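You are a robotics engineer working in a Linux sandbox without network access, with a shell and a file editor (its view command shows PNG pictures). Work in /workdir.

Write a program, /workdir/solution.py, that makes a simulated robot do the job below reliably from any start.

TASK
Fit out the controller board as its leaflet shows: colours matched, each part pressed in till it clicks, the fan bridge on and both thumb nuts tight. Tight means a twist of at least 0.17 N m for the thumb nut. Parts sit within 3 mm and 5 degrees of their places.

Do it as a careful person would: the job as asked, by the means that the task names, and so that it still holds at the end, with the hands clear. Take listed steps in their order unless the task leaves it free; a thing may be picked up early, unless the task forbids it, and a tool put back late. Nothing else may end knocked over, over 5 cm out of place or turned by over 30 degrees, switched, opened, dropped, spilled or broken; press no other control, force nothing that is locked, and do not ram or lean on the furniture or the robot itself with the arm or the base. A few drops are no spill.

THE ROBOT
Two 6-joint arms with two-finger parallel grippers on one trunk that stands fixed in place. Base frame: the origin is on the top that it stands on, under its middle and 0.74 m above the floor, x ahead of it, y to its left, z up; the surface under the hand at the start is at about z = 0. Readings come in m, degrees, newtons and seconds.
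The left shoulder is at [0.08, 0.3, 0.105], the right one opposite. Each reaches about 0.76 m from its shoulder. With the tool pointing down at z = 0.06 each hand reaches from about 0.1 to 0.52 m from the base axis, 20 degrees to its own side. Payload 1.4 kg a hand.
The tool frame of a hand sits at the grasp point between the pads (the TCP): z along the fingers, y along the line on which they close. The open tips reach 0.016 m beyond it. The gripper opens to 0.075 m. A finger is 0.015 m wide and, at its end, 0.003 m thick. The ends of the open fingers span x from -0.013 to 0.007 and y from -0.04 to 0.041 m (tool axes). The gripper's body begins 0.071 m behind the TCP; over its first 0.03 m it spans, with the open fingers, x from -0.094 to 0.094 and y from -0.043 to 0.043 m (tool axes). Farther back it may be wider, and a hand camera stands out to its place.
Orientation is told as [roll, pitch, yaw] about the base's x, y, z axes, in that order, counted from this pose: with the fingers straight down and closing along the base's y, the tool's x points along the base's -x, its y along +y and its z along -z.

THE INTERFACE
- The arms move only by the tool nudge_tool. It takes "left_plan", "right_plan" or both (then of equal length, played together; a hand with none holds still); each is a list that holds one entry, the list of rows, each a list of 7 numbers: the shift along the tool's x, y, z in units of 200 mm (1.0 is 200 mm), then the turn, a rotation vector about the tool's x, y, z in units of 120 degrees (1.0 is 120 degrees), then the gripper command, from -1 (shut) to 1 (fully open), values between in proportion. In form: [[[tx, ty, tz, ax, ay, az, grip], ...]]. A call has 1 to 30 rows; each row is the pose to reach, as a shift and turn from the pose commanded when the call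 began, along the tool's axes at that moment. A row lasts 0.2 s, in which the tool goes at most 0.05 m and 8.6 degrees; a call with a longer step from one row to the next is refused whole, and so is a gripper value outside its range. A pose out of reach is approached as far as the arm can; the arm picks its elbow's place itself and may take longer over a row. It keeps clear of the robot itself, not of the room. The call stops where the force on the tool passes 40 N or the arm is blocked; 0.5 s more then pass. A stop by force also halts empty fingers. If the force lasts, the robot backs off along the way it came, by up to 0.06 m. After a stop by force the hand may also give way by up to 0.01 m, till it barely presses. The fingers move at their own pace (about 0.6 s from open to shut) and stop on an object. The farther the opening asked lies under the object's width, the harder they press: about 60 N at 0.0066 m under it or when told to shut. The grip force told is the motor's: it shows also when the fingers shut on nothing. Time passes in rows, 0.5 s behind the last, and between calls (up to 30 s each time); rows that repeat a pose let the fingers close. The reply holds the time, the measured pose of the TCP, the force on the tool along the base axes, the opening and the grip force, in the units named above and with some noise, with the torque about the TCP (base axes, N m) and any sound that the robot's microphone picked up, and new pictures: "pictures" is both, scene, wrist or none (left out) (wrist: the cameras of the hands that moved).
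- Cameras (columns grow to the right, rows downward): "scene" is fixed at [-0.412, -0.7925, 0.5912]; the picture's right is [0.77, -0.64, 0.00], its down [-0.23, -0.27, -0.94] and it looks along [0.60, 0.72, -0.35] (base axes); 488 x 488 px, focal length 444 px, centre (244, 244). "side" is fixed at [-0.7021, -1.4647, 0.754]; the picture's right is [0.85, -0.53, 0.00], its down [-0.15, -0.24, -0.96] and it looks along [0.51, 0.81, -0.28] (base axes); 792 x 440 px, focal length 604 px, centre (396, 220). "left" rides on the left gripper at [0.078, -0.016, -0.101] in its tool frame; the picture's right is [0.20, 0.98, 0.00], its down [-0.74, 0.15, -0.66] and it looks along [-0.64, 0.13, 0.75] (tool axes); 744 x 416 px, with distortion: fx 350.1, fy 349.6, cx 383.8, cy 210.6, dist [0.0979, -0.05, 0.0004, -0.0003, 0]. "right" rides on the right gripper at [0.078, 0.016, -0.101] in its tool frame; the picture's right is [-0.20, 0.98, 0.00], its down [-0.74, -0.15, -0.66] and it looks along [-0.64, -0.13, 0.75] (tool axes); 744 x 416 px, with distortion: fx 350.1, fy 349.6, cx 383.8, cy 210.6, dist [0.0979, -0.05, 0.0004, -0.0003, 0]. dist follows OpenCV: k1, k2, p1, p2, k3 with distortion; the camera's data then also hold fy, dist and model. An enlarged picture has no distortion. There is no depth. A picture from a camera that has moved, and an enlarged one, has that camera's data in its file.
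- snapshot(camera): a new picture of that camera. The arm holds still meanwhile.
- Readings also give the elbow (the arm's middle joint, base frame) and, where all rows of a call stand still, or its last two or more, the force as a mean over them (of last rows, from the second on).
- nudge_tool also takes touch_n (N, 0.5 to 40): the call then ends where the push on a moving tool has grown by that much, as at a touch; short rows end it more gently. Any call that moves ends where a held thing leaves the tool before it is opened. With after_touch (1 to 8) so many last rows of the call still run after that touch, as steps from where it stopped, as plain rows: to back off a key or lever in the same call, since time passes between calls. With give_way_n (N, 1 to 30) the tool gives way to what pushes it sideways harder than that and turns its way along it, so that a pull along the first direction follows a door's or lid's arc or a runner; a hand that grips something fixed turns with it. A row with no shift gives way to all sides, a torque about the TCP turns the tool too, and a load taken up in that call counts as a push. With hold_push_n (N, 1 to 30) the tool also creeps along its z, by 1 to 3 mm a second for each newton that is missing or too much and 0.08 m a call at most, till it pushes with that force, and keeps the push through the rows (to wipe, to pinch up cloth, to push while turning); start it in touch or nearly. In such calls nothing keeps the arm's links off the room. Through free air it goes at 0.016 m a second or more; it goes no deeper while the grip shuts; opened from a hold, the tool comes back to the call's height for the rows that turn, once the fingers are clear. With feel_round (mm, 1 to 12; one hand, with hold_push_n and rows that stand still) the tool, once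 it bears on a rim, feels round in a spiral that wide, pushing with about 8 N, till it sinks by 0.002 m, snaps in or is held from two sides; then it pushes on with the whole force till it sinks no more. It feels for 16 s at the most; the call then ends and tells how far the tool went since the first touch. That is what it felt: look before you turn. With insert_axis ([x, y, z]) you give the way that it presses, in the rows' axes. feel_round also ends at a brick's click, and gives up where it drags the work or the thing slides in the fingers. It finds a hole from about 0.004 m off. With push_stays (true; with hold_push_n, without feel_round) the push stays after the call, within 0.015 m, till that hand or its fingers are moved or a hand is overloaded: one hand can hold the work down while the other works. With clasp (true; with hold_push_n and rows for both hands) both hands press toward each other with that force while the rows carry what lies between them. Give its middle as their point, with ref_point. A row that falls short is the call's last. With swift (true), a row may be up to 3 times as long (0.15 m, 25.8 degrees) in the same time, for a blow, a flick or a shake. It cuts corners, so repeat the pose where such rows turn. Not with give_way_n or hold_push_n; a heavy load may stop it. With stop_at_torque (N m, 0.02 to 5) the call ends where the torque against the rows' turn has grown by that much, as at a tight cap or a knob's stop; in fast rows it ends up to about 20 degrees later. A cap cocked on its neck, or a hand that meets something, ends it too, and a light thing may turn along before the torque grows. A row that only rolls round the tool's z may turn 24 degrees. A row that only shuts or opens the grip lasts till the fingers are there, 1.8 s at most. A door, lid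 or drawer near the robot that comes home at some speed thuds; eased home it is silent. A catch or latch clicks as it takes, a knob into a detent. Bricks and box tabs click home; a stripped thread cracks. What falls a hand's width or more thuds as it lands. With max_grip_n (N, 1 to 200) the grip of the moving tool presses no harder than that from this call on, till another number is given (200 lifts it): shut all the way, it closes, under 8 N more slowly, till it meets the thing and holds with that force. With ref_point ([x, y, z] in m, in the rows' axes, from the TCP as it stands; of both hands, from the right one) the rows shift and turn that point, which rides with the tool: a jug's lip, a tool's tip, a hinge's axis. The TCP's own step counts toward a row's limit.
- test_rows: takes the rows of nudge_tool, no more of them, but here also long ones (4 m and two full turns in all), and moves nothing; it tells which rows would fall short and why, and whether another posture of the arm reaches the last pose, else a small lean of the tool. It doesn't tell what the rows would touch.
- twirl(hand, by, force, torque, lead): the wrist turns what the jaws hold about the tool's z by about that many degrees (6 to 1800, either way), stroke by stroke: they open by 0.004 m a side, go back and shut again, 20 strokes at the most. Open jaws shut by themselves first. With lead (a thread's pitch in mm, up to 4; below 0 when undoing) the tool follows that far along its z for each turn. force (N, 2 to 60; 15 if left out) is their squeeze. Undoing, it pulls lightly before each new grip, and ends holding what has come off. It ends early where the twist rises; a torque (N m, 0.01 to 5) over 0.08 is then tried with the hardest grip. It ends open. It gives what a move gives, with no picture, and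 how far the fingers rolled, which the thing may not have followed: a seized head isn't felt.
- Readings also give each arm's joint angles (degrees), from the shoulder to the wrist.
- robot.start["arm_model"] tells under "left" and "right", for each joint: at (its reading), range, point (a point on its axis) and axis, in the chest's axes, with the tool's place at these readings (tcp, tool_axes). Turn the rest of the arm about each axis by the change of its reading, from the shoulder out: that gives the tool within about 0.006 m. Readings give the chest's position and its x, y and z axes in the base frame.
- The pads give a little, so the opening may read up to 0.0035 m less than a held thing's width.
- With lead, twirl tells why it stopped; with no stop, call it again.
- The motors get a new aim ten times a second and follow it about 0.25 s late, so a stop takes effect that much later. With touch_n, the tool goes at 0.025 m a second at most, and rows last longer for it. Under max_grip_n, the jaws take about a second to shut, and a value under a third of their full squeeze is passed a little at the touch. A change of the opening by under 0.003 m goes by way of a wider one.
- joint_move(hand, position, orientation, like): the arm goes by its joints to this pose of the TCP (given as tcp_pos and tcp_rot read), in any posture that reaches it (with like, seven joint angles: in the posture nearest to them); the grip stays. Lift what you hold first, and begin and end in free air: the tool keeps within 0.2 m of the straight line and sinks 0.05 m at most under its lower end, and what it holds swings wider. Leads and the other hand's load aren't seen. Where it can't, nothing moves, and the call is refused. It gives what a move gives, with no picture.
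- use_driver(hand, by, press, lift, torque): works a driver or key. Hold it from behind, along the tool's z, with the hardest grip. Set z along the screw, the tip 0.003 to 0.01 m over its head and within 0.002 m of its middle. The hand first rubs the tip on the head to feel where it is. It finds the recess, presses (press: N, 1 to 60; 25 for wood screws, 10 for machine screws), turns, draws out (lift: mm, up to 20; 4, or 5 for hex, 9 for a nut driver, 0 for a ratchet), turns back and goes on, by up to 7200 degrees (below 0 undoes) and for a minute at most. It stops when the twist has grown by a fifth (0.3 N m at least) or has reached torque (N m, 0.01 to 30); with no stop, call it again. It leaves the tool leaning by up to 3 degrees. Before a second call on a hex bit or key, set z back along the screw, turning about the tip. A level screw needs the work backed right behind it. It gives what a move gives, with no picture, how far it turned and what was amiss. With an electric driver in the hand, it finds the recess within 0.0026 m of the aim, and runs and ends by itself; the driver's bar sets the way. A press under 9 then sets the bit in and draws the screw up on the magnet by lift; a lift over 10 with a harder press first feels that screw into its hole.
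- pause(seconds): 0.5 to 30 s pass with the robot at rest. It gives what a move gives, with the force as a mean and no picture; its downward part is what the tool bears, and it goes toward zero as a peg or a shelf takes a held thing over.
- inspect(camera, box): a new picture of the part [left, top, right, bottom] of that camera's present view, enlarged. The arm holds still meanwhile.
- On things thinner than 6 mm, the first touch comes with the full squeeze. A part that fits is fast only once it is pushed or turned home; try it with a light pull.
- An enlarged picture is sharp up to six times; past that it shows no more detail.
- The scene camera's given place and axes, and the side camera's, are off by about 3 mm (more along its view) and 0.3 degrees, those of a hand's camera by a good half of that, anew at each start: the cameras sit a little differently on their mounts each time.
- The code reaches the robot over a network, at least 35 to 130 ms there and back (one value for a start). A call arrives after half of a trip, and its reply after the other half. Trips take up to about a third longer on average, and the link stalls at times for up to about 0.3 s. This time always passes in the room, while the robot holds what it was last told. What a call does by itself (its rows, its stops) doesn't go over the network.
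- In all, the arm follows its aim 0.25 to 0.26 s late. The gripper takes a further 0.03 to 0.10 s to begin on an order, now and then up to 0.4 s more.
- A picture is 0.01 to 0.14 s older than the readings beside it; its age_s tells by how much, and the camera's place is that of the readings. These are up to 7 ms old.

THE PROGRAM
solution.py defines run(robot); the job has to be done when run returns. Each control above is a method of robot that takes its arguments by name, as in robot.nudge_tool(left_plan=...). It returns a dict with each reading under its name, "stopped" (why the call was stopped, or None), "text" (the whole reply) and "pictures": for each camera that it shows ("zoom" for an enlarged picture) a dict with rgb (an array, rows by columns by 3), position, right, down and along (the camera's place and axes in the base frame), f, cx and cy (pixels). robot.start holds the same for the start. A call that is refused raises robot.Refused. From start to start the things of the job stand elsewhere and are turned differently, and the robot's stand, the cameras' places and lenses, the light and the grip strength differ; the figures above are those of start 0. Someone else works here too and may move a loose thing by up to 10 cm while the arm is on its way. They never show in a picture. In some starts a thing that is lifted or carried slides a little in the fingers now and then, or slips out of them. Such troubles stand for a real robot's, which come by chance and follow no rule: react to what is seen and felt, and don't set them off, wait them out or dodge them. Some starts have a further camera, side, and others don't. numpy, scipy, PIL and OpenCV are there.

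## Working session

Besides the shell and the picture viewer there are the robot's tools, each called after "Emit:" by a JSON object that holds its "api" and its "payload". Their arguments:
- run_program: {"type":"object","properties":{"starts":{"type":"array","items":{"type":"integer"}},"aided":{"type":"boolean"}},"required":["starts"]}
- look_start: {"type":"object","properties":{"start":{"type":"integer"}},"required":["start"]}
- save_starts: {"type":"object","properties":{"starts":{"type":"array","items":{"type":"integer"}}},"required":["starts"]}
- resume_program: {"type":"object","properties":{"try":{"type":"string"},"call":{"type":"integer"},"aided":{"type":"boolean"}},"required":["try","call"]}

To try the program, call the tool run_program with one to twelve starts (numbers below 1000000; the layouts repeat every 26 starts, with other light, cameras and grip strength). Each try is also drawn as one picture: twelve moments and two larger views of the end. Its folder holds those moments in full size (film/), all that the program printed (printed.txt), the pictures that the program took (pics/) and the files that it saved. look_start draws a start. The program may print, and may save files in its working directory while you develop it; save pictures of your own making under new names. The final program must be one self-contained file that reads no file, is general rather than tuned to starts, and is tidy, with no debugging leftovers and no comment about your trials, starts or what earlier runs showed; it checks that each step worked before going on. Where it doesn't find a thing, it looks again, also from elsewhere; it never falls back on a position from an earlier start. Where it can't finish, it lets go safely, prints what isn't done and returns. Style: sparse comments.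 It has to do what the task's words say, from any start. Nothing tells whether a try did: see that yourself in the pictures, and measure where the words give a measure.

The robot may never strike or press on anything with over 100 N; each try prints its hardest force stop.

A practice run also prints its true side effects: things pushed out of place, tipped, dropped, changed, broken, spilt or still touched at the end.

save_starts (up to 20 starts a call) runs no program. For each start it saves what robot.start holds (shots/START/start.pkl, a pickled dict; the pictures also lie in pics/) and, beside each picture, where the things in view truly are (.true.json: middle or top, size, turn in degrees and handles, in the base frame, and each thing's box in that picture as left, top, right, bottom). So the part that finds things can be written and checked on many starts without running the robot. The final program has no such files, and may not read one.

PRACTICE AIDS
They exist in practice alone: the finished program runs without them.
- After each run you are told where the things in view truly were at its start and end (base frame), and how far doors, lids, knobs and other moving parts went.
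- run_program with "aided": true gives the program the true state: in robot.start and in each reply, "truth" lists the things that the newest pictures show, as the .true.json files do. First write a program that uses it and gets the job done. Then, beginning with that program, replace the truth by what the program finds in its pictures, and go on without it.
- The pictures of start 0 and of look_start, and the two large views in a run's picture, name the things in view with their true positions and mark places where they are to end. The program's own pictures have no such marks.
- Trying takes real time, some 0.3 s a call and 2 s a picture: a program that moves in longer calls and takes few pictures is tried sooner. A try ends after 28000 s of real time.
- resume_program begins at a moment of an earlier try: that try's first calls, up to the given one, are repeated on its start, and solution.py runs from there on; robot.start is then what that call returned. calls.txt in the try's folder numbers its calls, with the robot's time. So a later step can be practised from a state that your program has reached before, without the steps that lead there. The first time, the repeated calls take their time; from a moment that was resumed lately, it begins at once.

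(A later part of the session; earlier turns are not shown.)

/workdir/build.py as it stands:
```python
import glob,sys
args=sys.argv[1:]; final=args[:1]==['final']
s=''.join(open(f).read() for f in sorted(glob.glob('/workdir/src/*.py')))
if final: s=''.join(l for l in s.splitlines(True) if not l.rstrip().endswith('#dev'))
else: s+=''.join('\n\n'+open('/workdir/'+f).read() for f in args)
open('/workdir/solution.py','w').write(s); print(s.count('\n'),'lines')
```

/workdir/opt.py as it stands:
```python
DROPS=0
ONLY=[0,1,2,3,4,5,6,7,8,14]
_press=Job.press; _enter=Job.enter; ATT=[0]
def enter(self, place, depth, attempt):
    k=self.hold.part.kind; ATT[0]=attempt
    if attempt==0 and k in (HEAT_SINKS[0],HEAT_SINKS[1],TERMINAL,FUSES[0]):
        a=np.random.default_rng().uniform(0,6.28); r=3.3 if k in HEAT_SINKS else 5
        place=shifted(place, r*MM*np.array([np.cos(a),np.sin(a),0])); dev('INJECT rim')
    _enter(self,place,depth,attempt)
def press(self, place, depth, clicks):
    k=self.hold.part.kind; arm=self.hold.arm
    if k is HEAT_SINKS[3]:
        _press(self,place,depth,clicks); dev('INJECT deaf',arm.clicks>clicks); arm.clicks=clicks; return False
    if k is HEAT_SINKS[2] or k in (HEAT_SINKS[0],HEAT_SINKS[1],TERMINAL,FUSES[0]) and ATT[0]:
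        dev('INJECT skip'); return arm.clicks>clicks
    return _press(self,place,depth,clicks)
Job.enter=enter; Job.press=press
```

```bash
cd /workdir; for s in 135 134 87 130; do echo == $s; grep -E "plan .*(sink|terminal|fuse)|INJECT|home|AGAIN|TROUBLE|POP|NOT FIT|entered|press " runs/049_start$s/log.txt | awk '/plan .*sink/{on=1} on' | sed 's/ [0-9]*s [0-9]*\]/]/' | cut -c1-90; done
```

```text
== 135
[144] plan red heat sink left (0, 1, 1, 0, 0, 0) final True cost 0.1
[154] INJECT rim
[155] entered [ 0.7 -0.2  3.8 -0.2 -0.3  0. ] [1.2, -1.8, 3.1] False
[156]   press 9 [-3.  -0.9  3.1] [0.0, 0.2, 8.7] []
[159]   home [-2.4  1.2  4.4  0.1 -0.4  0.1]
[163] entered [-0.3  0.6  1.8  0.3  0.1 -0. ] [0.4, 0.3, 0.5] False
[163] INJECT skip
[165]   home [-0.5  0.1  1.5  1.1  0.   0.1]
[171] AGAIN red heat sink left True
[172] plan blue heat sink left (0, 0, 1, 0, 0, 0) final True cost 0.1
[181] INJECT rim
[182] entered [-1.3 -1.6  3.  -0.5  0.3 -0.1] [0.9, -1.1, 1.8] False
[183]   press 9 [ 0.7  0.7 -0.2] [-0.6, -0.5, 6.0] ['heard: snap']
[186] plan yellow heat sink left (0, 0, 1, 0, 0, 0) final True cost 0.1
[195] entered [ 0.6 -0.4  2.1 -0.1 -0.5  0. ] [0.4, -0.2, 0.2] False
[195] INJECT skip
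[197]   home [-0.3 -0.   1.6  0.1 -0.  -0.1]
[202] AGAIN yellow heat sink left True
[205] plan purple heat sink left (0, 0, 1, 20, 0, 0) final False cost 3.7
[217] plan purple heat sink left (0, 1, 1, 0, 0, 0) final True cost 0.3
[226] entered [ 0.1 -0.6  0.8 -0.3 -0.3 -0. ] [1.7, -1.5, 2.0] False
[227]   press 9 [-0.7 -1.8 -1.9] [3.1, -2.0, 10.1] ['heard: snap']
[227] INJECT deaf True
[229]   home [-0.1 -1.  -0.9 -1.2 -0.5  0. ]
[235] AGAIN purple heat sink left False
[236] TROUBLE purple heat sink Failed('it lies in its seat, but no click was heard')
[255] AGAIN purple driver module right False
[261] AGAIN purple heat sink right False
[262] NOT FITTED it lies in its seat, but no click was heard
[264] plan terminal block left (0, 0, -1, 0, 0, 0) final True cost 0.1
[268] plan terminal block left (0, 1, 1, 0, 0, 0) final True cost 0.1
[275] INJECT rim
[276] entered [-0.2 -0.5  6.7 -0.1 -0.1 -0. ] [2.4, -1.6, 7.1] False
[277]   press 9 [-4.8 -3.7  6.4] [0.4, -0.5, 7.1] []
[280]   home [-4.7 -3.2  7.4 -0.4  0.  -0.3]
[284] entered [-0.4  0.5  2.8  0.3 -0.2 -0.2] [0.6, 1.2, 1.8] False
[284] INJECT skip
[286]   home [-0.2  0.1  2.9  0.8 -0.2 -0.1]
[292] AGAIN terminal block left True
[293] plan red fuse left (0, 0, 1, 0, 0, 0) final True cost 0.1
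[300] INJECT rim
[301] entered [ 0.4 -0.1  5.3 -0.2 -0.1  0.1] [3.4, -2.2, 5.3] False
[302]   press 9 [-0.7 -4.   4.4] [0.9, -0.1, 9.1] []
[303]   press 19 [-0.8 -4.   3. ] [-0.4, 0.7, 16.4] []
[304]   press 25 [-1.  -4.1  2.6] [1.6, -1.1, 23.1] []
[305]   press 32 [-2.5 -2.3 -0.8] [-2.0, 0.7, 27.0] []
[308]   home [-1.5 -4.7  5.7 -0.1  1.1  0.1]
[312] entered [-0.2  0.2  3.7  0.   0.1 -0.1] [4.9, -3.2, 5.2] False
[312] INJECT skip
[314]   home [ 0.6  0.2  4.3  0.   0.2 -0.3]
[318] entered [-0.4 -1.2  5.7 -0.1 -0.   0. ] [-2.8, 1.4, 2.7] False
[318] INJECT skip
[320]   home [-2.6 -0.9  6.  -0.2  0.3  0.1]
[324] entered [ 1.1 -1.1  4.9 -0.3 -0.3 -0.4] [0.8, -0.5, 4.0] False
[324] INJECT skip
[326]   home [ 0.2  0.   5.2 -0.3 -0.1 -0.6]
[330] entered [ 0.5  1.2  4.9  0.2 -0.1 -0.2] [2.2, -2.5, 4.4] False
[330] INJECT skip
[332]   home [ 0.1 -0.1  5.   0.3 -0.2 -0.3]
[333] TROUBLE red fuse Failed('it does not go in')
[340] plan red fuse left (0, 0, 1, 0, 0, 0) final True cost 0.1
[347] INJECT rim
[348] entered [-0.1 -0.7  5.9 -0.1 -0.3  0.1] [0.8, 0.9, 4.9] False
[349]   press 9 [-4.  -2.6  5.2] [1.8, -0.6, 8.1] []
[350]   press 19 [-3.8 -2.2  3.9] [-1.9, 0.0, 17.1] []
[353]   home [-5.1 -2.8  6.3 -0.1  0.4  0.1]
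[357] entered [-0.7  0.6  4.9  0.2  0.2 -0.1] [2.5, -1.2, 5.0] False
[357] INJECT skip
[359]   home [ 0.2  0.2  5.2  0.2  0.6 -0.2]
[363] entered [-0.3  0.1  5.9 -0.  -0.1  0.1] [3.3, -2.7, 4.3] False
[363] INJECT skip
[365]   home [-3.7  0.4  6.7  0.1  0.  -0.2]
[369] entered [ 0.9 -1.6  4.9 -0.2 -0.2  0.1] [2.2, -1.4, 3.3] False
[369] INJECT skip
[371]   home [ 0.2  0.1  5.4 -0.1  0.2  0. ]
[375] entered [ 0.9  1.4  4.6  0.1 -0.2  0.1] [-1.8, 1.1, 2.4] False
[375] INJECT skip
[377]   home [ 0.  -0.1  5.3  0.2  0.2 -0.2]
[378] TROUBLE red fuse Failed('it does not go in')
[385] plan red fuse left (0, 0, 1, 0, 0, 0) final True cost 0.1
[392] INJECT rim
[393] entered [ 0.2 -0.7  5.4  0.  -0.2 -0. ] [4.4, -3.4, 7.0] False
[394]   press 9 [4.9 0.2 4.5] [1.0, -1.5, 9.1] []
[395]   press 19 [5.6 0.9 3.4] [0.2, -1.2, 17.6] []
[396]   press 25 [5.4 0.7 2.8] [-2.6, 1.6, 22.9] []
[399]   home [ 5.2  0.5  5.9  0.2  0.2 -0. ]
[403] entered [-0.7  0.   4.9 -0.1  0.  -0.1] [1.6, 0.2, 4.6] False
[403] INJECT skip
[405]   home [ 0.2  0.   5.2 -0.1  0.3 -0.4]
[409] entered [-1.6  0.3  6.2  0.   0.1 -0.2] [2.4, -2.8, 5.4] False
[409] INJECT skip
[411]   home [-3.6  0.5  6.7 -0.   0.  -0.3]
[415] entered [ 0.7 -1.1  5.  -0.3 -0.1  0.1] [-1.7, 0.8, 2.9] False
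[415] INJECT skip
[417]   home [-0.  -0.   5.3 -0.2  0.2 -0. ]
[421] entered [-0.2  0.5  4.9  0.1 -0.3 -0.2] [4.4, -2.3, 4.9] False
[421] INJECT skip
[423]   home [-0.1 -0.1  5.2  0.1 -0.1 -0.2]
[424] TROUBLE red fuse Failed('it does not go in')
[431] plan red fuse left (0, 0, 1, 0, 0, 0) final True cost 0.1
[439] INJECT rim
[440] entered [ 1.2 -2.   5.5 -0.2 -0.5 -0. ] [3.2, -2.8, 6.0] False
[441]   press 9 [ 4.7 -4.9  4.8] [-0.2, 1.4, 8.6] []
[444]   home [ 5.  -4.5  6.2 -0.3  0.1  0.1]
[448] entered [ 1.3 -0.9  5.4 -0.4 -0.3 -0.1] [3.3, -0.9, 5.1] False
[448] INJECT skip
[450]   home [ 3.5 -0.1  5.7 -0.2 -0.1 -0.1]
[454] entered [ 1.  -1.2  4.9 -0.2 -0.5 -0. ] [3.3, -1.5, 4.3] False
[454] INJECT skip
[456]   home [ 0.   0.1  5.2 -0.2 -0.4  0.1]
[460] entered [ 0.8 -1.1  5.1 -0.3 -0.2  0.2] [1.3, -2.2, 3.8] False
[460] INJECT skip
[462]   home [ 0.2  0.1  5.1 -0.2 -0.1  0.2]
[466] entered [-0.4  0.5  4.6  0.2 -0.3  0.1] [1.7, -1.1, 4.0] False
[466] INJECT skip
[468]   home [ 0.   0.   5.   0.3 -0.1  0.1]
[469] TROUBLE red fuse Failed('it does not go in')
[476] plan red fuse left (0, 0, 1, 0, 0, 0) final True cost 0.1
[483] INJECT rim
[484] entered [ 0.6 -2.2  6.2 -0.4 -0.5  0. ] [2.8, -2.3, 5.5] False
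[485]   press 9 [ 5.1 -3.9  5.5] [-1.0, 0.3, 6.8] []
[488]   home [ 3.8 -2.9  6.3  0.   0.2  0.1]
[492] entered [-1.1  0.3  4.5 -0.1  0.1 -0.1] [2.2, -1.9, 4.3] False
[492] INJECT skip
[494]   home [ 0.3  0.2  4.9 -0.1  0.3 -0.1]
[498] entered [-1.1 -0.2  5.9 -0.  -0.1  0.1] [3.4, -1.7, 4.2] False
[498] INJECT skip
[500]   home [-3.1 -0.3  6.7 -0.  -0.   0.1]
[504] entered [ 0.  -1.9  5.2 -0.3 -0.2 -0. ] [3.9, -3.0, 3.2] False
[504] INJECT skip
[506]   home [-0.1 -0.   5.9 -0.2  0.1 -0.1]
[510] entered [-0.1  1.   4.9  0.2 -0.3 -0.1] [-2.1, 2.9, 2.0] False
[510] INJECT skip
[512]   home [ 0.   0.1  5.2  0.4 -0.3  0.1]
[513] TROUBLE red fuse Failed('it does not go in')
[520] plan red fuse left (0, 0, 1, 0, 0, 0) final True cost 0.1
[527] INJECT rim
[528] entered [-1.3 -0.8  5.7 -0.1 -0.1 -0. ] [0.2, 0.0, 3.9] False
[529]   press 9 [-0.9 -5.4  4.9] [0.2, -0.3, 8.8] []
[532]   home [-1.4 -5.3  6.1  0.   0.2 -0. ]
[536] entered [-0.8  0.4  4.2 -0.1  0.1 -0.1] [1.9, -1.3, 5.1] False
[536] INJECT skip
[538]   home [ 0.3  0.2  4.8 -0.   0.5 -0.4]
[542] entered [ 1.  -0.8  5.   0.  -0.3 -0.2] [-0.7, 0.8, 1.9] False
[542] INJECT skip
[544]   home [ 0.2  0.1  5.1  0.3 -0.3 -0.2]
[548] entered [ 0.2 -1.5  4.7 -0.  -0.3 -0.2] [2.0, -0.3, 4.0] False
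[548] INJECT skip
[550]   home [ 0.   0.   5.1  0.  -0.2 -0.2]
[554] entered [-0.4  0.4  5.2  0.3 -0.3  0.1] [3.1, -1.4, 4.9] False
[554] INJECT skip
[556]   home [-0.3 -0.1  5.5  0.4 -0.2  0.1]
[557] TROUBLE red fuse Failed('it does not go in')
[564] plan red fuse left (0, 0, 1, 0, 0, 0) final True cost 0.1
[572] INJECT rim
[573] entered [-1.  -0.6  5.6  0.1 -0.  -0. ] [3.7, -1.2, 5.0] False
[574]   press 9 [ 4.  -1.2  5. ] [-2.0, 0.6, 8.0] []
[575]   press 19 [ 4.7 -0.7  3.8] [-1.5, 0.4, 17.4] []
[576]   press 25 [ 5.1 -0.3  2.8] [-0.1, -0.7, 22.9] []
[579]   home [ 4.1 -1.   5.9  0.4  0.1  0.1]
[583] entered [-1.2 -0.   5.2  0.4  0.2  0. ] [1.0, -1.5, 3.2] False
[583] INJECT skip
[585]   home [-0.  -0.1  5.8  0.5  0.5 -0.2]
[589] entered [ 1.7 -0.2  5.8  0.  -0.5 -0. ] [2.4, -1.4, 2.5] False
[589] INJECT skip
[591]   home [ 0.   0.   5.9  0.2 -0.2  0.1]
[595] entered [ 0.4 -1.8  4.3 -0.3 -0.5 -0.1] [-2.3, 2.2, 2.4] False
[595] INJECT skip
[597]   home [ 0.1  0.   5.  -0.3 -0.2 -0.1]
[601] entered [ 0.3  1.1  5.   0.2 -0.2  0.1] [4.6, -3.7, 4.4] False
[601] INJECT skip
[603]   home [-0.2 -0.1  5.3  0.2 -0.  -0.1]
[604] TROUBLE red fuse Failed('it does not go in')
[611] plan red fuse left (0, 0, 1, 0, 0, 0) final True cost 0.1
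[618] INJECT rim
[619] entered [ 0.  -1.1  5.8  0.1 -0.1 -0.1] [3.4, -2.5, 6.0] False
[620]   press 9 [-4.6  0.4  5.2] [0.5, -0.4, 7.2] []
[621]   press 19 [-5.3  0.4  4. ] [0.0, 0.4, 16.8] []
[624]   home [-6.6  0.6  6.3  0.4  0.6 -0.3]
[628] entered [-0.4 -0.3  5.4  0.1  0.1 -0.1] [0.2, -0.1, 3.7] False
[628] INJECT skip
[630]   home [ 0.1  0.1  5.2  0.3  0.3 -0.1]
[634] entered [-0.5 -0.4  5.9 -0.1 -0.1  0.2] [1.8, -1.5, 5.5] False
[634] INJECT skip
[636]   home [-2.9 -0.9  6.5 -0.2  0.1  0. ]
[640] entered [ 0.3 -1.9  5.2 -0.2 -0.2  0. ] [1.5, -1.1, 3.2] False
[640] INJECT skip
[642]   home [ 0.   0.   5.7 -0.2 -0.  -0.2]
[646] entered [-0.1  0.5  5.3  0.  -0.1 -0. ] [1.0, -1.4, 2.9] False
[646] INJECT skip
[648]   home [-0.  -0.1  5.4  0.3 -0.  -0.2]
[649] TROUBLE red fuse Failed('it does not go in')
[656] plan red fuse left (0, 0, 1, 0, 0, 0) final True cost 0.1
[664] INJECT rim
[665] entered [ 0.7 -1.2  6.1 -0.2 -0.4  0.2] [0.3, -1.6, 3.3] False
[666]   press 9 [-1.5 -5.4  5.1] [0.7, -0.1, 6.9] []
[669]   home [-2.4 -4.7  6.4  0.1  0.3  0.2]
[673] entered [-1.3  0.   4.8  0.2 -0.  -0.1] [-0.5, 1.5, 2.8] False
[673] INJECT skip
[675]   home [ 0.2  0.1  5.4  0.2  0.3 -0.1]
[679] entered [ 1.7 -0.4  5.1 -0.2 -0.6 -0. ] [4.6, -2.4, 4.7] False
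[679] INJECT skip
[681]   home [ 0.1  0.   5.2 -0.1 -0.3  0. ]
[685] entered [-0.3 -1.4  5.  -0.2 -0.3  0. ] [0.5, -0.2, 3.0] False
[685] INJECT skip
[687]   home [-0.1  0.   5.3 -0.2 -0.2  0.1]
[691] entered [-0.1  0.6  5.   0.2 -0.2 -0.1] [0.8, 0.3, 2.5] False
[691] INJECT skip
[693]   home [ 0.  -0.1  5.4  0.2 -0.  -0.1]
[694] TROUBLE red fuse Failed('it does not go in')
[701] plan red fuse left (0, 0, 1, 0, 0, 0) final True cost 0.1
[708] INJECT rim
[709] entered [ 0.4 -1.8  6.  -0.2 -0.3  0.3] [2.4, -1.2, 4.6] False
[710]   press 9 [ 4.8 -4.2  5.1] [0.1, 1.1, 6.9] []
[713]   home [ 4.2 -3.8  6.3 -0.3  0.4  0.3]
[717] entered [-1.2  0.1  5.4  0.1 -0.  -0.2] [-0.7, 0.5, 2.4] False
[717] INJECT skip
[719]   home [ 0.   0.1  5.9  0.2  0.4 -0.3]
[723] entered [ 2.  -0.1  4.8  0.  -0.4  0.1] [2.6, -3.4, 4.4] False
[723] INJECT skip
[725]   home [ 0.   0.1  5.1  0.2 -0.4 -0. ]
[729] entered [ 0.8 -1.1  4.9 -0.3 -0.2  0.2] [3.7, -3.1, 4.0] False
[729] INJECT skip
[731]   home [ 0.1  0.1  5.1 -0.2  0.1  0.1]
[735] entered [-0.1  0.7  5.2  0.1 -0.3  0.1] [2.2, -0.3, 3.6] False
[735] INJECT skip
[737]   home [-0.   0.   5.1  0.2 -0.3  0.1]
[738] TROUBLE red fuse Failed('it does not go in')
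[745] NOT FITTED it does not go in
== 134
[167] plan red heat sink left (0, 0, 1, -10, 0, 0) final True cost 0.3
[177] INJECT rim
[178] entered [ 2.3 -0.   1.6 -0.  -0.8 -0.1] [2.3, -2.7, 2.8] False
[179]   press 9 [ 0.   1.1 -0.6] [-1.0, -0.1, 6.6] ['heard: snap']
[184] plan blue heat sink right (0, 0, 1, 0, 0, 0) final True cost 0.1
[194] INJECT rim
[195] entered [-1.3 -0.3  1.2 -0.2  0.3 -0.2] [3.6, 1.6, 2.4] False
[196]   press 9 [-0.1  2.3 -0.3] [-0.1, 0.2, 8.8] []
[197]   press 14 [-0.1  2.3 -1.3] [-1.8, -1.8, 12.5] []
[200]   home [-1.4  2.8  2.1 -0.1  0.1 -0.2]
[204] entered [ 0.  -0.3  0.7  0.2 -0.2 -0.1] [2.4, 0.3, 1.4] False
[204] INJECT skip
[206]   home [ 0.8 -0.6  0.7  0.3  0.2 -0.3]
[212] AGAIN blue heat sink right True
[215] plan yellow heat sink left (0, 1, 1, -30, 0, 0) final True cost 1.8
[226] entered [-0.3  1.1  1.4  0.2 -0.   0.1] [3.1, -3.6, 2.5] False
[226] INJECT skip
[228]   home [-0.3  1.3  1.4  1.8 -0.1  0.4]
[233] AGAIN yellow heat sink left True
[236] plan purple heat sink right (0, 1, 1, 0, 0, 0) final True cost 0.1
[247] entered [ 1.5  1.1  0.8  0.3 -0.3  0.2] [0.9, 0.1, 2.8] False
[248]   press 9 [ 0.7  1.9 -1.2] [0.1, 0.8, 7.8] ['heard: snap']
[248] INJECT deaf True
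[250]   home [ 0.4  0.4 -0.3  0.3 -0.4 -0.3]
[256] AGAIN purple heat sink right False
[257] TROUBLE purple heat sink Failed('it lies in its seat, but no click was heard')
[272] AGAIN purple driver module right False
[278] AGAIN purple heat sink right False
[279] NOT FITTED it lies in its seat, but no click was heard
[281] plan terminal block right (0, 1, -1, 10, 0, 0) final True cost 0.1
[290] INJECT rim
[291] entered [ 0.6  1.4  5.5  0.3 -0.1 -0.1] [1.5, 2.8, 4.1] False
[292]   press 9 [-1.  -2.1  4.2] [-1.5, -0.9, 8.1] []
[293]   press 19 [-1.5 -0.8  2.7] [1.6, 1.5, 17.7] []
[294]   press 25 [-1.4 -0.6  2.3] [-1.5, -2.0, 22.0] []
[295]   press 32 [-2.4 -0.   0.5] [0.7, 1.3, 27.2] []
[298]   home [-2.2 -7.   6.9 -1.5  0.2  0.3]
[302] entered [-0.6 -0.   2.7  0.1 -0.1  0.1] [0.1, 0.2, 1.4] False
[302] INJECT skip
[304]   home [ 0.1  0.1  3.  -0.5  0.1 -0. ]
[310] AGAIN terminal block right True
[311] plan red fuse right (0, 1, 1, -20, 0, 0) final True cost 0.8
[319] INJECT rim
[320] entered [ 0.7 -0.5  5.6 -0.  -0.3  0.2] [1.1, -0.3, 5.5] False
[321]   press 9 [-3.6  2.2  4.9] [-0.8, -0.5, 8.3] []
[322]   press 19 [-4.9  2.5  3.7] [-0.8, -0.1, 16.9] []
[323]   press 25 [-7.   1.   1.6] [-0.3, 0.5, 21.8] []
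[324]   press 32 [-9.1 -0.8 -1.9] [0.3, 0.3, 27.9] []
[327]   home [-3.7  2.5  6.  -0.1 -0.3 -0.1]
[331] entered [ 0.7 -0.1  4.3  0.1 -0.1 -0.1] [0.6, 0.6, 4.6] False
[331] INJECT skip
[333]   home [ 0.8  1.9  4.5  0.1 -0.1 -0.1]
[337] entered [ 2.1  0.3  4.9  0.2 -0.4 -0. ] [0.5, 0.3, 5.7] False
[337] INJECT skip
[339]   home [ 1.8 -1.   5.2  0.1 -0.3  0.2]
[343] entered [ 2.   1.9  4.8  0.5 -0.5  0.1] [0.0, 0.7, 3.7] False
[343] INJECT skip
[345]   home [ 0.7  1.7  5.2  0.6 -0.5  0. ]
[349] entered [-0.5  1.3  4.7  0.5  0.  -0.1] [-1.3, -0.7, 3.7] False
[349] INJECT skip
[351]   home [ 0.7  1.9  4.9  0.6 -0.1 -0. ]
[352] TROUBLE red fuse Failed('it does not go in')
[360] plan red fuse right (0, 0, 1, 0, 0, 0) final True cost 0.1
[367] INJECT rim
[368] entered [ 0.4 -0.2  5.7  0.1 -0.2  0.1] [2.7, 0.6, 5.5] False
[369]   press 9 [4.7 2.1 5. ] [-0.4, -0.2, 7.6] []
[372]   home [ 4.1  2.5  5.9 -0.2  0.1  0. ]
[376] entered [-1.1  0.5  4.6  0.3  0.1  0.1] [2.1, 0.8, 5.3] False
[376] INJECT skip
[378]   home [ 0.  -0.   5.1  0.4  0.6  0.3]
[382] entered [-1.   0.5  5.9  0.3  0.1  0.3] [-0.1, -0.4, 5.1] False
[382] INJECT skip
[384]   home [-3.1  0.6  6.5  0.3  0.1  0.3]
[388] entered [ 0.2 -0.5  5.  -0.  -0.2  0.3] [1.0, 1.8, 3.1] False
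[388] INJECT skip
[390]   home [-0.1  0.1  5.7  0.1 -0.1  0.5]
[394] entered [ 0.3  1.6  5.   0.3 -0.2  0.1] [0.6, -0.3, 3.9] False
[394] INJECT skip
[396]   home [ 0.1 -0.   5.2  0.4 -0.3  0.2]
[397] TROUBLE red fuse Failed('it does not go in')
[404] plan red fuse right (0, 0, 1, 0, 0, 0) final True cost 0.1
[411] INJECT rim
[412] entered [ 0.3  0.2  6.2 -0.1 -0.2  0.2] [3.3, 2.3, 7.6] False
[413]   press 9 [4.2 3.1 5.6] [1.0, 0.5, 8.3] []
[416]   home [ 3.4  3.4  6.7 -0.2  0.6  0.1]
[420] entered [-1.3 -0.3  5.6 -0.1  0.2  0.1] [0.7, 0.1, 3.5] False
< truncated lines 319-568 >
...2  0.1]
[478] TROUBLE red fuse Failed('it does not go in')
[485] plan red fuse right (0, 0, 1, 0, 0, 0) final True cost 0.1
[492] INJECT rim
[493] entered [ 0.2  0.9  7.4  0.2 -0.3  0.1] [2.9, 1.5, 7.5] False
[494]   press 9 [2.5 5.1 7.2] [0.5, 0.8, 9.5] []
[497]   home [1.5 5.3 7.8 0.1 0.1 0.2]
[501] entered [-1.8 -0.1  6.1  0.1  0.2  0.1] [0.8, 1.2, 3.6] False
[501] INJECT skip
[503]   home [-0.6  0.2  6.2  0.1  0.5  0.3]
[507] entered [ 1.1  0.4  6.   0.  -0.3  0.1] [1.8, 1.9, 4.8] False
[507] INJECT skip
[509]   home [-0.7  0.2  6.1 -0.1 -0.4  0. ]
[513] entered [-1.  -0.2  6.1 -0.1  0.   0.1] [0.2, 0.8, 4.7] False
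[513] INJECT skip
[515]   home [-0.7  0.2  6.4 -0.1  0.1 -0. ]
[519] entered [-0.3  1.7  5.7  0.4  0.1  0.1] [0.1, 0.8, 2.5] False
[519] INJECT skip
[521]   home [-0.5  0.2  6.1  0.4  0.1  0.2]
[522] TROUBLE red fuse Failed('it does not go in')
[529] plan red fuse right (0, 0, 1, 0, 0, 0) final True cost 0.1
[536] INJECT rim
[537] entered [ 1.3  1.6  7.4  0.4 -0.6  0.1] [2.9, 1.7, 6.5] False
[538]   press 9 [5.5 4.1 7. ] [1.9, 1.6, 8.8] []
[541]   home [ 4.7  3.8  7.8  0.4 -0.1  0.3]
[545] entered [-1.7 -0.1  5.7 -0.   0.3  0. ] [0.7, 0.5, 4.6] False
[545] INJECT skip
[547]   home [-0.7  0.5  6.1  0.   0.5  0.3]
[551] entered [ 1.6 -0.   5.5  0.2 -0.4  0.2] [2.4, 0.8, 4.9] False
[551] INJECT skip
[553]   home [-0.5  0.2  5.7  0.2 -0.3  0.3]
[557] entered [-0.6 -0.6  6.  -0.1 -0.2  0.3] [0.2, 0.4, 4.8] False
[557] INJECT skip
[559]   home [-0.7  0.3  6.1 -0.1 -0.2  0.4]
[563] entered [-0.3  1.7  5.3  0.3 -0.   0.3] [0.7, -0.3, 4.5] False
[563] INJECT skip
[565]   home [-0.5  0.2  5.6  0.3 -0.1  0.1]
[566] TROUBLE red fuse Failed('it does not go in')
[573] plan red fuse right (0, 0, 1, 0, 0, 0) final True cost 0.1
[580] INJECT rim
[581] entered [ 0.6  0.8  7.1  0.1 -0.3  0. ] [1.3, -0.6, 6.5] False
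[582]   press 9 [-1.4 -4.6  7.1] [-0.5, 0.2, 9.3] []
[585]   home [-1.6 -5.   7.4 -0.1  0.5  0.1]
[589] entered [-1.9  0.3  5.9  0.3  0.1 -0.2] [1.4, 1.4, 4.2] False
[589] INJECT skip
[591]   home [-0.3  0.1  6.   0.2  0.5 -0.2]
[595] entered [ 0.8  1.1  5.4  0.2 -0.4  0.3] [1.0, 1.3, 3.3] False
[595] INJECT skip
[597]   home [-0.4  0.1  5.8  0.4 -0.   0.3]
[601] entered [-0.7 -1.2  5.6 -0.2 -0.1  0.3] [1.3, -0.4, 5.2] False
[601] INJECT skip
[603]   home [-0.5  0.3  6.  -0.1 -0.1  0.3]
[607] entered [-0.6  1.7  6.   0.5  0.   0.2] [0.5, 0.3, 3.7] False
[607] INJECT skip
[609]   home [-0.4  0.2  6.   0.5  0.1  0.1]
[610] TROUBLE red fuse Failed('it does not go in')
[617] plan red fuse right (0, 0, 1, 0, 0, 0) final True cost 0.1
[624] INJECT rim
[625] entered [ 0.1 -0.1  7.4  0.2 -0.2  0.2] [1.8, 2.0, 6.5] False
[626]   press 9 [-3.8 -3.9  7.2] [0.7, 1.1, 8.2] []
[629]   home [-4.5 -3.4  8.   0.3  0.2  0.4]
[633] entered [ 0.9  0.3  7.1  0.3 -0.6  0.2] [3.7, 1.7, 6.5] False
[633] INJECT skip
[635]   home [ 2.4  0.1  7.4  0.4 -0.2  0.4]
[639] entered [ 0.5  1.   5.8  0.3 -0.2  0.2] [1.3, 0.5, 5.5] False
[639] INJECT skip
[641]   home [-0.5  0.2  6.   0.5 -0.3  0.1]
[645] entered [-0.6 -0.3  5.6  0.3 -0.1  0.3] [3.7, 2.7, 6.4] False
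[645] INJECT skip
[647]   home [-0.8  0.4  6.   0.3  0.1  0.4]
[651] entered [ 0.   1.2  5.6  0.6 -0.1  0.2] [2.8, 0.6, 6.1] False
[651] INJECT skip
[653]   home [-0.3  0.1  5.8  0.7  0.2  0.2]
[654] TROUBLE red fuse Failed('it does not go in')
[661] plan red fuse right (0, 0, 1, 0, 0, 0) final True cost 0.1
[668] INJECT rim
[669] entered [ 0.7  0.9  7.9  0.3 -0.4  0.3] [4.2, 1.5, 7.9] False
[670]   press 9 [-3.9  1.9  7.7] [-2.3, -1.1, 7.6] []
[673]   home [-4.6  2.   8.5  0.2 -0.2  0.5]
[677] entered [ 0.9  0.2  7.2  0.2 -0.3  0.1] [2.5, 1.5, 6.7] False
[677] INJECT skip
[679]   home [2.1 0.3 7.6 0.3 0.1 0.3]
[683] entered [ 1.4  0.3  6.5  0.3 -0.5  0.1] [2.5, 1.5, 5.5] False
[683] INJECT skip
[685]   home [-0.7  0.2  6.2  0.3 -0.3  0.3]
[689] entered [-0.8 -0.5  6.1 -0.1 -0.2  0.3] [2.4, 0.9, 5.8] False
[689] INJECT skip
[691]   home [-0.7  0.2  6.2 -0.2 -0.1  0.2]
[695] entered [-0.7  1.8  5.6  0.5  0.1  0.2] [2.2, 1.1, 5.4] False
[695] INJECT skip
[697]   home [-0.6  0.2  5.9  0.6  0.4  0.1]
[698] TROUBLE red fuse Failed('it does not go in')
[705] plan red fuse right (0, 0, 1, 0, 0, 0) final True cost 0.1
[712] INJECT rim
[713] entered [ 1.1  0.8  7.6  0.2 -0.3  0.1] [3.8, 1.9, 5.5] False
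[714]   press 9 [-2.3 -3.   7.3] [-4.3, -1.3, 7.4] []
[717]   home [-3.2 -2.2  7.8  0.   0.3  0.1]
[721] entered [ 0.2  0.5  7.3  0.2 -0.2  0.1] [1.1, -0.4, 4.9] False
[721] INJECT skip
[723]   home [ 2.   0.5  7.1  0.1 -0.1 -0.3]
[727] entered [ 1.3  0.8  5.3  0.2 -0.3  0.3] [2.4, 0.7, 5.7] False
[727] INJECT skip
[729]   home [-0.5  0.2  5.8  0.3 -0.1  0.3]
[733] entered [-0.4 -0.9  5.7 -0.   0.1  0.2] [1.4, 1.3, 5.9] False
[733] INJECT skip
[735]   home [-0.2  0.1  5.7 -0.1 -0.   0.1]
[739] entered [ 0.1  1.2  5.3  0.4 -0.1  0.2] [1.6, 0.5, 5.7] False
[739] INJECT skip
[741]   home [-0.4  0.2  5.8  0.4 -0.2  0.3]
[742] TROUBLE red fuse Failed('it does not go in')
[749] plan red fuse right (0, 0, 1, 0, 0, 0) final True cost 0.1
[757] INJECT rim
[758] entered [ 0.8  0.6  8.1  0.3 -0.4  0.1] [4.4, 1.4, 6.9] False
[759]   press 9 [-3.5  0.6  7.6] [-0.4, 0.0, 8.1] []
[762]   home [-4.1  1.4  8.1  0.2 -0.3 -0.1]
[766] entered [ 0.9  0.6  7.3  0.2 -0.3 -0.1] [3.3, 1.4, 6.8] False
[766] INJECT skip
[768]   home [ 2.5  0.3  7.4  0.2  0.2 -0.1]
[772] entered [ 0.9  0.6  6.4  0.4 -0.4 -0.1] [1.3, 0.3, 6.0] False
[772] INJECT skip
[774]   home [-0.9  0.2  6.6  0.4 -0.2 -0. ]
[778] entered [-0.5 -1.4  5.4 -0.1 -0.1  0.2] [2.0, 1.6, 5.4] False
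[778] INJECT skip
[780]   home [-0.6  0.1  5.8 -0.2 -0.1  0.1]
[784] entered [-0.1  1.1  5.5  0.6  0.1 -0.1] [1.8, 2.1, 5.5] False
[784] INJECT skip
[786]   home [-0.6  0.2  5.9  0.6  0.2  0. ]
[787] TROUBLE red fuse Failed('it does not go in')
[794] NOT FITTED it does not go in
== 130
[162] plan red heat sink right (0, 1, 1, 0, 0, 0) final True cost 0.1
[170] INJECT rim
[171] entered [ 0.   0.7  3.  -0.  -0.3  0.1] [4.3, 3.2, 4.7] False
[172]   press 9 [-0.5 -2.   1.7] [1.7, 2.8, 8.8] []
[173]   press 14 [-0.7 -1.6  0.9] [-1.1, -0.2, 11.9] []
[176]   home [-0.1 -2.9  3.5 -0.1 -0.1  0.2]
[180] entered [ 0.3 -0.6  0.5 -0.1 -0.1  0.1] [2.5, 2.0, 2.5] False
[180] INJECT skip
[182]   home [ 0.6  0.2  0.6 -0.9 -0.   0.1]
[188] AGAIN red heat sink right True
[193] plan blue heat sink right (0, 1, -1, 0, 0, 0) final True cost 0.1
[202] INJECT rim
[203] entered [ 0.5  0.5  2.1  0.3 -0.1  0.1] [1.2, 2.2, 2.0] False
[204]   press 9 [0.9 4.6 0.6] [-1.1, -0.7, 8.6] []
[205]   press 14 [ 1.3  4.  -0. ] [0.8, 1.5, 12.6] []
[208]   home [ 1.6  3.4  2.8  0.7  0.  -0. ]
[212] entered [ 0.1 -0.3  0.2  0.2  0.1  0.1] [-1.9, -1.1, -0.1] False
[212] INJECT skip
[214]   home [-0.   0.8  0.5  0.3  0.2 -0.1]
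[220] AGAIN blue heat sink right True
[223] plan yellow heat sink left (0, 1, 1, -30, 0, 0) final True cost 1.8
[234] entered [-0.9 -0.6 -1.4 -0.2  0.3 -0.1] [3.4, -3.7, 1.7] True
[234] INJECT skip
[239] plan purple heat sink right (0, 0, 1, 0, 0, 0) final True cost 0.1
[243] plan purple heat sink right (0, 0, 1, 0, 0, 0) final True cost 0.1
[252] entered [ 0.9  0.2  1.4  0.2 -0.3 -0. ] [1.5, 0.4, 0.4] False
[253]   press 9 [ 1.  -0.5 -1.7] [-0.7, -0.1, 6.6] ['heard: snap']
[253] INJECT deaf True
[255]   home [ 0.7 -0.2 -0.6  0.1 -0.2  0.1]
[261] AGAIN purple heat sink right False
[262] TROUBLE purple heat sink Failed('it lies in its seat, but no click was heard')
[278] AGAIN purple driver module right False
[284] AGAIN purple heat sink right False
[285] NOT FITTED it lies in its seat, but no click was heard
[285] plan terminal block right (0, 1, -1, 10, 0, 0) final True cost 0.1
[293] INJECT rim
[294] entered [ 0.4  0.7  6.8  0.2 -0.1  0. ] [2.3, 3.6, 5.8] False
[295]   press 9 [ 3.8 -1.5  5.6] [-1.6, -3.5, 7.3] []
[296]   press 19 [ 3.3 -0.8  4.3] [-1.6, -0.5, 17.2] []
[299]   home [ 4.3 -3.8  7.4 -0.4 -0.3 -0. ]
[303] entered [-0.5 -1.   2.5 -0.1  0.  -0.1] [-0.6, 0.7, 1.8] False
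[303] INJECT skip
[305]   home [-0.4  0.   2.4 -0.2  0.2 -0.1]
[311] AGAIN terminal block right True
[314] plan red fuse right (0, 1, -1, 95, 0, 0) final False cost 11.3
[327] plan red fuse right (0, 1, 1, -55, 0, 0) final False cost 5.2
[343] plan red fuse right (0, 0, 1, 0, 0, 0) final True cost 0.1
[351] INJECT rim
[352] entered [-0.  -0.1  6.4  0.1 -0.2  0. ] [1.9, 1.3, 5.8] False
[353]   press 9 [2.6 4.  5.7] [0.0, 0.5, 9.3] []
[354]   press 19 [2.8 3.  4.6] [1.1, 1.3, 16.7] []
[357]   home [1.8 3.7 6.9 0.  0.3 0.1]
[361] entered [-1.4 -0.2  5.3  0.2  0.2  0.1] [1.4, 0.6, 4.6] False
[361] INJECT skip
[363]   home [-0.3  0.1  5.7  0.1  0.1  0.1]
[367] entered [ 1.6  0.2  4.9  0.4 -0.3  0. ] [0.7, -0.4, 3.9] False
[367] INJECT skip
[369]   home [-0.3  0.2  5.4  0.3 -0.   0.2]
[373] entered [-0.2 -0.6  5.1 -0.2 -0.2  0.2] [2.9, 1.1, 6.0] False
[373] INJECT skip
[375]   home [-0.4  0.3  5.6 -0.2 -0.2  0.3]
[379] entered [ 0.   1.4  5.4  0.5 -0.1  0.1] [-0.5, -0.6, 3.2] False
[379] INJECT skip
[381]   home [-0.1  0.1  6.2  0.6 -0.2  0.1]
[382] TROUBLE red fuse Failed('it does not go in')
[389] plan red fuse right (0, 0, 1, 0, 0, 0) final True cost 0.1
[396] INJECT rim
[397] entered [ 0.7  0.1  5.9  0.1 -0.2 -0. ] [2.3, 1.3, 5.3] False
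[398]   press 9 [-1.9  3.2  5.3] [0.7, 1.0, 10.0] []
[399]   press 19 [-2.   2.8  4.5] [-0.5, 0.2, 17.5] []
[402]   home [-3.   3.4  6.5  0.   0.   0. ]
[406] entered [-0.7 -0.3  4.8  0.1 -0.  -0. ] [1.6, 1.3, 4.6] False
[406] INJECT skip
[408]   home [ 0.3 -0.1  5.4  0.2  0.6  0.1]
[412] entered [ 1.6  0.4  5.1  0.  -0.5  0.1] [3.3, 2.2, 5.2] False
[412] INJECT skip
[414]   home [-0.1  0.   5.3 -0.1 -0.2 -0. ]
[418] entered [-0.2 -0.8  4.7 -0.1 -0.2  0.2] [2.5, 0.1, 4.6] False
[418] INJECT skip
[420]   home [-0.1  0.2  5.5 -0.  -0.2  0.3]
[424] entered [ 0.3  1.1  5.2  0.4 -0.1  0.2] [-0.1, -1.1, 3.5] False
[424] INJECT skip
[426]   home [-0.   0.1  5.4  0.3 -0.2  0.2]
[427] TROUBLE red fuse Failed('it does not go in')
[434] plan red fuse right (0, 0, 1, 0, 0, 0) final True cost 0.1
[441] INJECT rim
[442] entered [ 0.2 -0.2  6.1  0.2 -0.1  0. ] [2.8, 2.1, 5.5] False
[443]   press 9 [-2.9 -4.5  5.3] [-1.2, -0.6, 7.5] []
[446]   home [-3.7 -4.3  6.5  0.1  0.4  0.3]
[450] entered [-1.1  0.1  5.1  0.2  0.2 -0.1] [0.6, 0.8, 3.2] False
[450] INJECT skip
[452]   home [0.  0.1 5.8 0.3 0.6 0.2]
[456] entered [ 1.9 -0.1  4.9  0.2 -0.4  0.1] [2.4, 1.6, 4.0] False
[456] INJECT skip
[458]   home [ 0.1  0.   5.1  0.1 -0.5  0.3]
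[462] entered [-0.  -0.9  4.9 -0.2 -0.3  0.1] [-1.2, -2.1, 3.8] False
[462] INJECT skip
[464]   home [ 0.   0.1  5.3 -0.3 -0.2 -0.1]
[468] entered [ 0.2  1.6  4.6  0.7 -0.3 -0. ] [-1.7, -1.1, 2.8] False
[468] INJECT skip
[470]   home [-0.1  0.1  5.1  0.7 -0.  -0. ]
[471] TROUBLE red fuse Failed('it does not go in')
[478] plan red fuse right (0, 0, 1, 0, 0, 0) final True cost 0.1
[485] INJECT rim
[486] entered [ 1.3  0.   6.1 -0.1 -0.3 -0. ] [3.0, 0.8, 7.2] False
[487]   press 9 [6.1 1.4 5.5] [-1.7, -2.0, 7.9] []
[490]   home [ 5.8  1.4  6.7 -0.1  0.1  0. ]
[494] entered [-1.3 -0.2  4.7  0.   0.2 -0.1] [2.6, 0.9, 4.7] False
[494] INJECT skip
[496]   home [-0.1  0.   5.3  0.   0.7 -0.2]
[500] entered [ 1.7  0.2  5.4  0.3 -0.4 -0.1] [2.6, 0.7, 4.5] False
[500] INJECT skip
[502]   home [-0.2  0.2  5.8  0.3 -0.3  0.1]
[506] entered [-0.3 -0.2  5.1 -0.1 -0.1  0.1] [3.5, 0.9, 5.5] False
[506] INJECT skip
[508]   home [-0.2  0.3  5.3 -0.   0.   0.1]
[512] entered [ 0.1  1.9  4.8  0.6 -0.2  0.1] [1.8, 0.8, 4.6] False
[512] INJECT skip
[514]   home [-0.   0.2  5.2  0.7 -0.2  0.3]
[515] TROUBLE red fuse Failed('it does not go in')
[522] plan red fuse right (0, 0, 1, 0, 0, 0) final True cost 0.1
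[529] INJECT rim
[530] entered [ 1.2 -0.2  6.1  0.1 -0.2  0.1] [2.5, 1.4, 5.9] False
[531]   press 9 [-0.7 -5.5  5.4] [-2.3, 0.1, 7.1] []
[534]   home [-1.8 -4.8  6.4 -0.1  0.3  0.3]
[538] entered [ 1.3 -0.1  5.5  0.2 -0.3 -0.1] [2.2, 1.6, 6.0] False
[538] INJECT skip
[540]   home [ 3.  -0.1  6.   0.1 -0.1  0.1]
[544] entered [ 1.9  0.6  5.1  0.2 -0.3 -0. ] [0.6, -0.4, 5.4] False
[544] INJECT skip
[546]   home [ 0.   0.1  5.4  0.3 -0.2  0. ]
[550] entered [ 0.2 -0.7  5.1 -0.1 -0.  -0. ] [1.4, -0.1, 4.2] False
[550] INJECT skip
[552]   home [-0.1  0.2  5.6  0.   0.1  0.2]
[556] entered [ 0.7  0.9  4.4  0.4 -0.1  0.1] [2.7, 1.3, 5.2] False
[556] INJECT skip
[558]   home [0.  0.2 5.1 0.6 0.1 0.5]
[559] TROUBLE red fuse Failed('it does not go in')
[566] plan red fuse right (0, 0, 1, 0, 0, 0) final True cost 0.1
[573] INJECT rim
[574] entered [ 1.2  0.1  6.3  0.2 -0.2 -0. ] [2.6, 1.7, 5.5] False
[575]   press 9 [0.  4.3 5.2] [-1.1, -1.6, 7.8] []
[576]   press 19 [0.  3.8 4.4] [-0.7, 0.0, 17.5] []
[579]   home [-1.2  4.7  6.7  0.1  0.1  0.2]
[583] entered [ 1.4  0.5  5.9  0.2 -0.3  0.1] [1.4, 0.9, 5.4] False
[583] INJECT skip
[585]   home [ 2.8  0.9  6.6  0.1 -0.3  0.4]
[589] entered [ 1.4  0.1  5.4  0.1 -0.2  0.2] [0.3, 0.1, 4.7] False
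[589] INJECT skip
[591]   home [-0.1  0.1  5.9  0.1 -0.1  0.4]
[595] entered [-0.3 -0.7  5.3 -0.1 -0.  -0. ] [1.7, 0.6, 4.1] False
[595] INJECT skip
[597]   home [-0.2  0.2  5.6 -0.1  0.1  0. ]
[601] entered [ 2.3  0.5  5.9  0.2 -0.2  0.4] [1.4, 0.2, 4.9] False
[601] INJECT skip
[603]   home [ 2.  -0.9  6.2  0.1 -0.1  0.4]
[604] TROUBLE red fuse Failed('it does not go in')
[611] plan red fuse right (0, 0, 1, 0, 0, 0) final True cost 0.1
[618] INJECT rim
[619] entered [ 1.6  0.3  6.   0.  -0.5  0.1] [1.4, 1.2, 6.1] False
[620]   press 9 [ 6.9 -1.4  5.3] [-0.4, 0.4, 7.6] []
[623]   home [ 6.1 -0.4  6.9  0.1 -0.1  0.5]
[627] entered [ 1.1  0.2  6.1  0.2 -0.2  0.1] [2.3, 2.2, 6.3] False
[627] INJECT skip
[629]   home [ 2.6  0.2  6.7  0.2 -0.2  0.2]
[633] entered [ 1.7 -0.1  5.5  0.3 -0.3  0. ] [0.6, 0.0, 4.3] False
[633] INJECT skip
[635]   home [-0.2  0.2  5.9  0.2 -0.4  0.2]
[639] entered [-0.5 -0.   5.2  0.   0.1  0.3] [1.1, 0.4, 4.8] False
[639] INJECT skip
[641]   home [-0.3  0.3  5.9  0.1  0.   0.3]
[645] entered [-0.1  1.7  4.8  0.3 -0.1  0.2] [2.5, 1.8, 5.0] False
[645] INJECT skip
[647]   home [-0.1  0.1  5.2  0.4  0.1  0.2]
[648] TROUBLE red fuse Failed('it does not go in')
[655] plan red fuse right (0, 0, 1, 0, 0, 0) final True cost 0.1
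[663] INJECT rim
[664] entered [ 1.6  0.5  6.2  0.2 -0.4  0.1] [0.5, -0.3, 4.6] False
[665]   press 9 [6.1 1.8 5.6] [-2.2, -0.3, 7.8] []
[668]   home [5.1 3.  6.7 0.2 0.1 0.1]
[672] entered [ 1.1  0.2  5.7  0.2 -0.4  0.1] [-0.4, 0.6, 3.7] False
[672] INJECT skip
[674]   home [2.4 0.1 6.2 0.3 0.1 0.3]
[678] entered [ 1.7  0.6  5.   0.3 -0.4  0.1] [1.8, 0.3, 4.2] False
[678] INJECT skip
[680]   home [ 0.1  0.   5.5  0.1 -0.4  0.2]
[684] entered [-0.3 -0.6  5.3 -0.   0.   0.1] [1.0, 0.4, 4.3] False
[684] INJECT skip
[686]   home [ 0.  -0.   5.3 -0.3 -0.2 -0.2]
[690] entered [ 1.3  0.8  5.3  0.4 -0.3  0.2] [0.1, -0.1, 3.5] False
[690] INJECT skip
[692]   home [ 1.4 -1.1  5.8  0.4 -0.1  0. ]
[693] TROUBLE red fuse Failed('it does not go in')
[700] NOT FITTED it does not go in
```

```bash
cd /workdir && printf 'DROPS=0\nONLY=None\n' > opt.py && python build.py final && python lint.py && cp -r src old/src_1555 && cp solution.py old/final_1555.py
```

```text
2246 lines
once ['numpy']
attr never read set()
dev []
0 long lines 0
```

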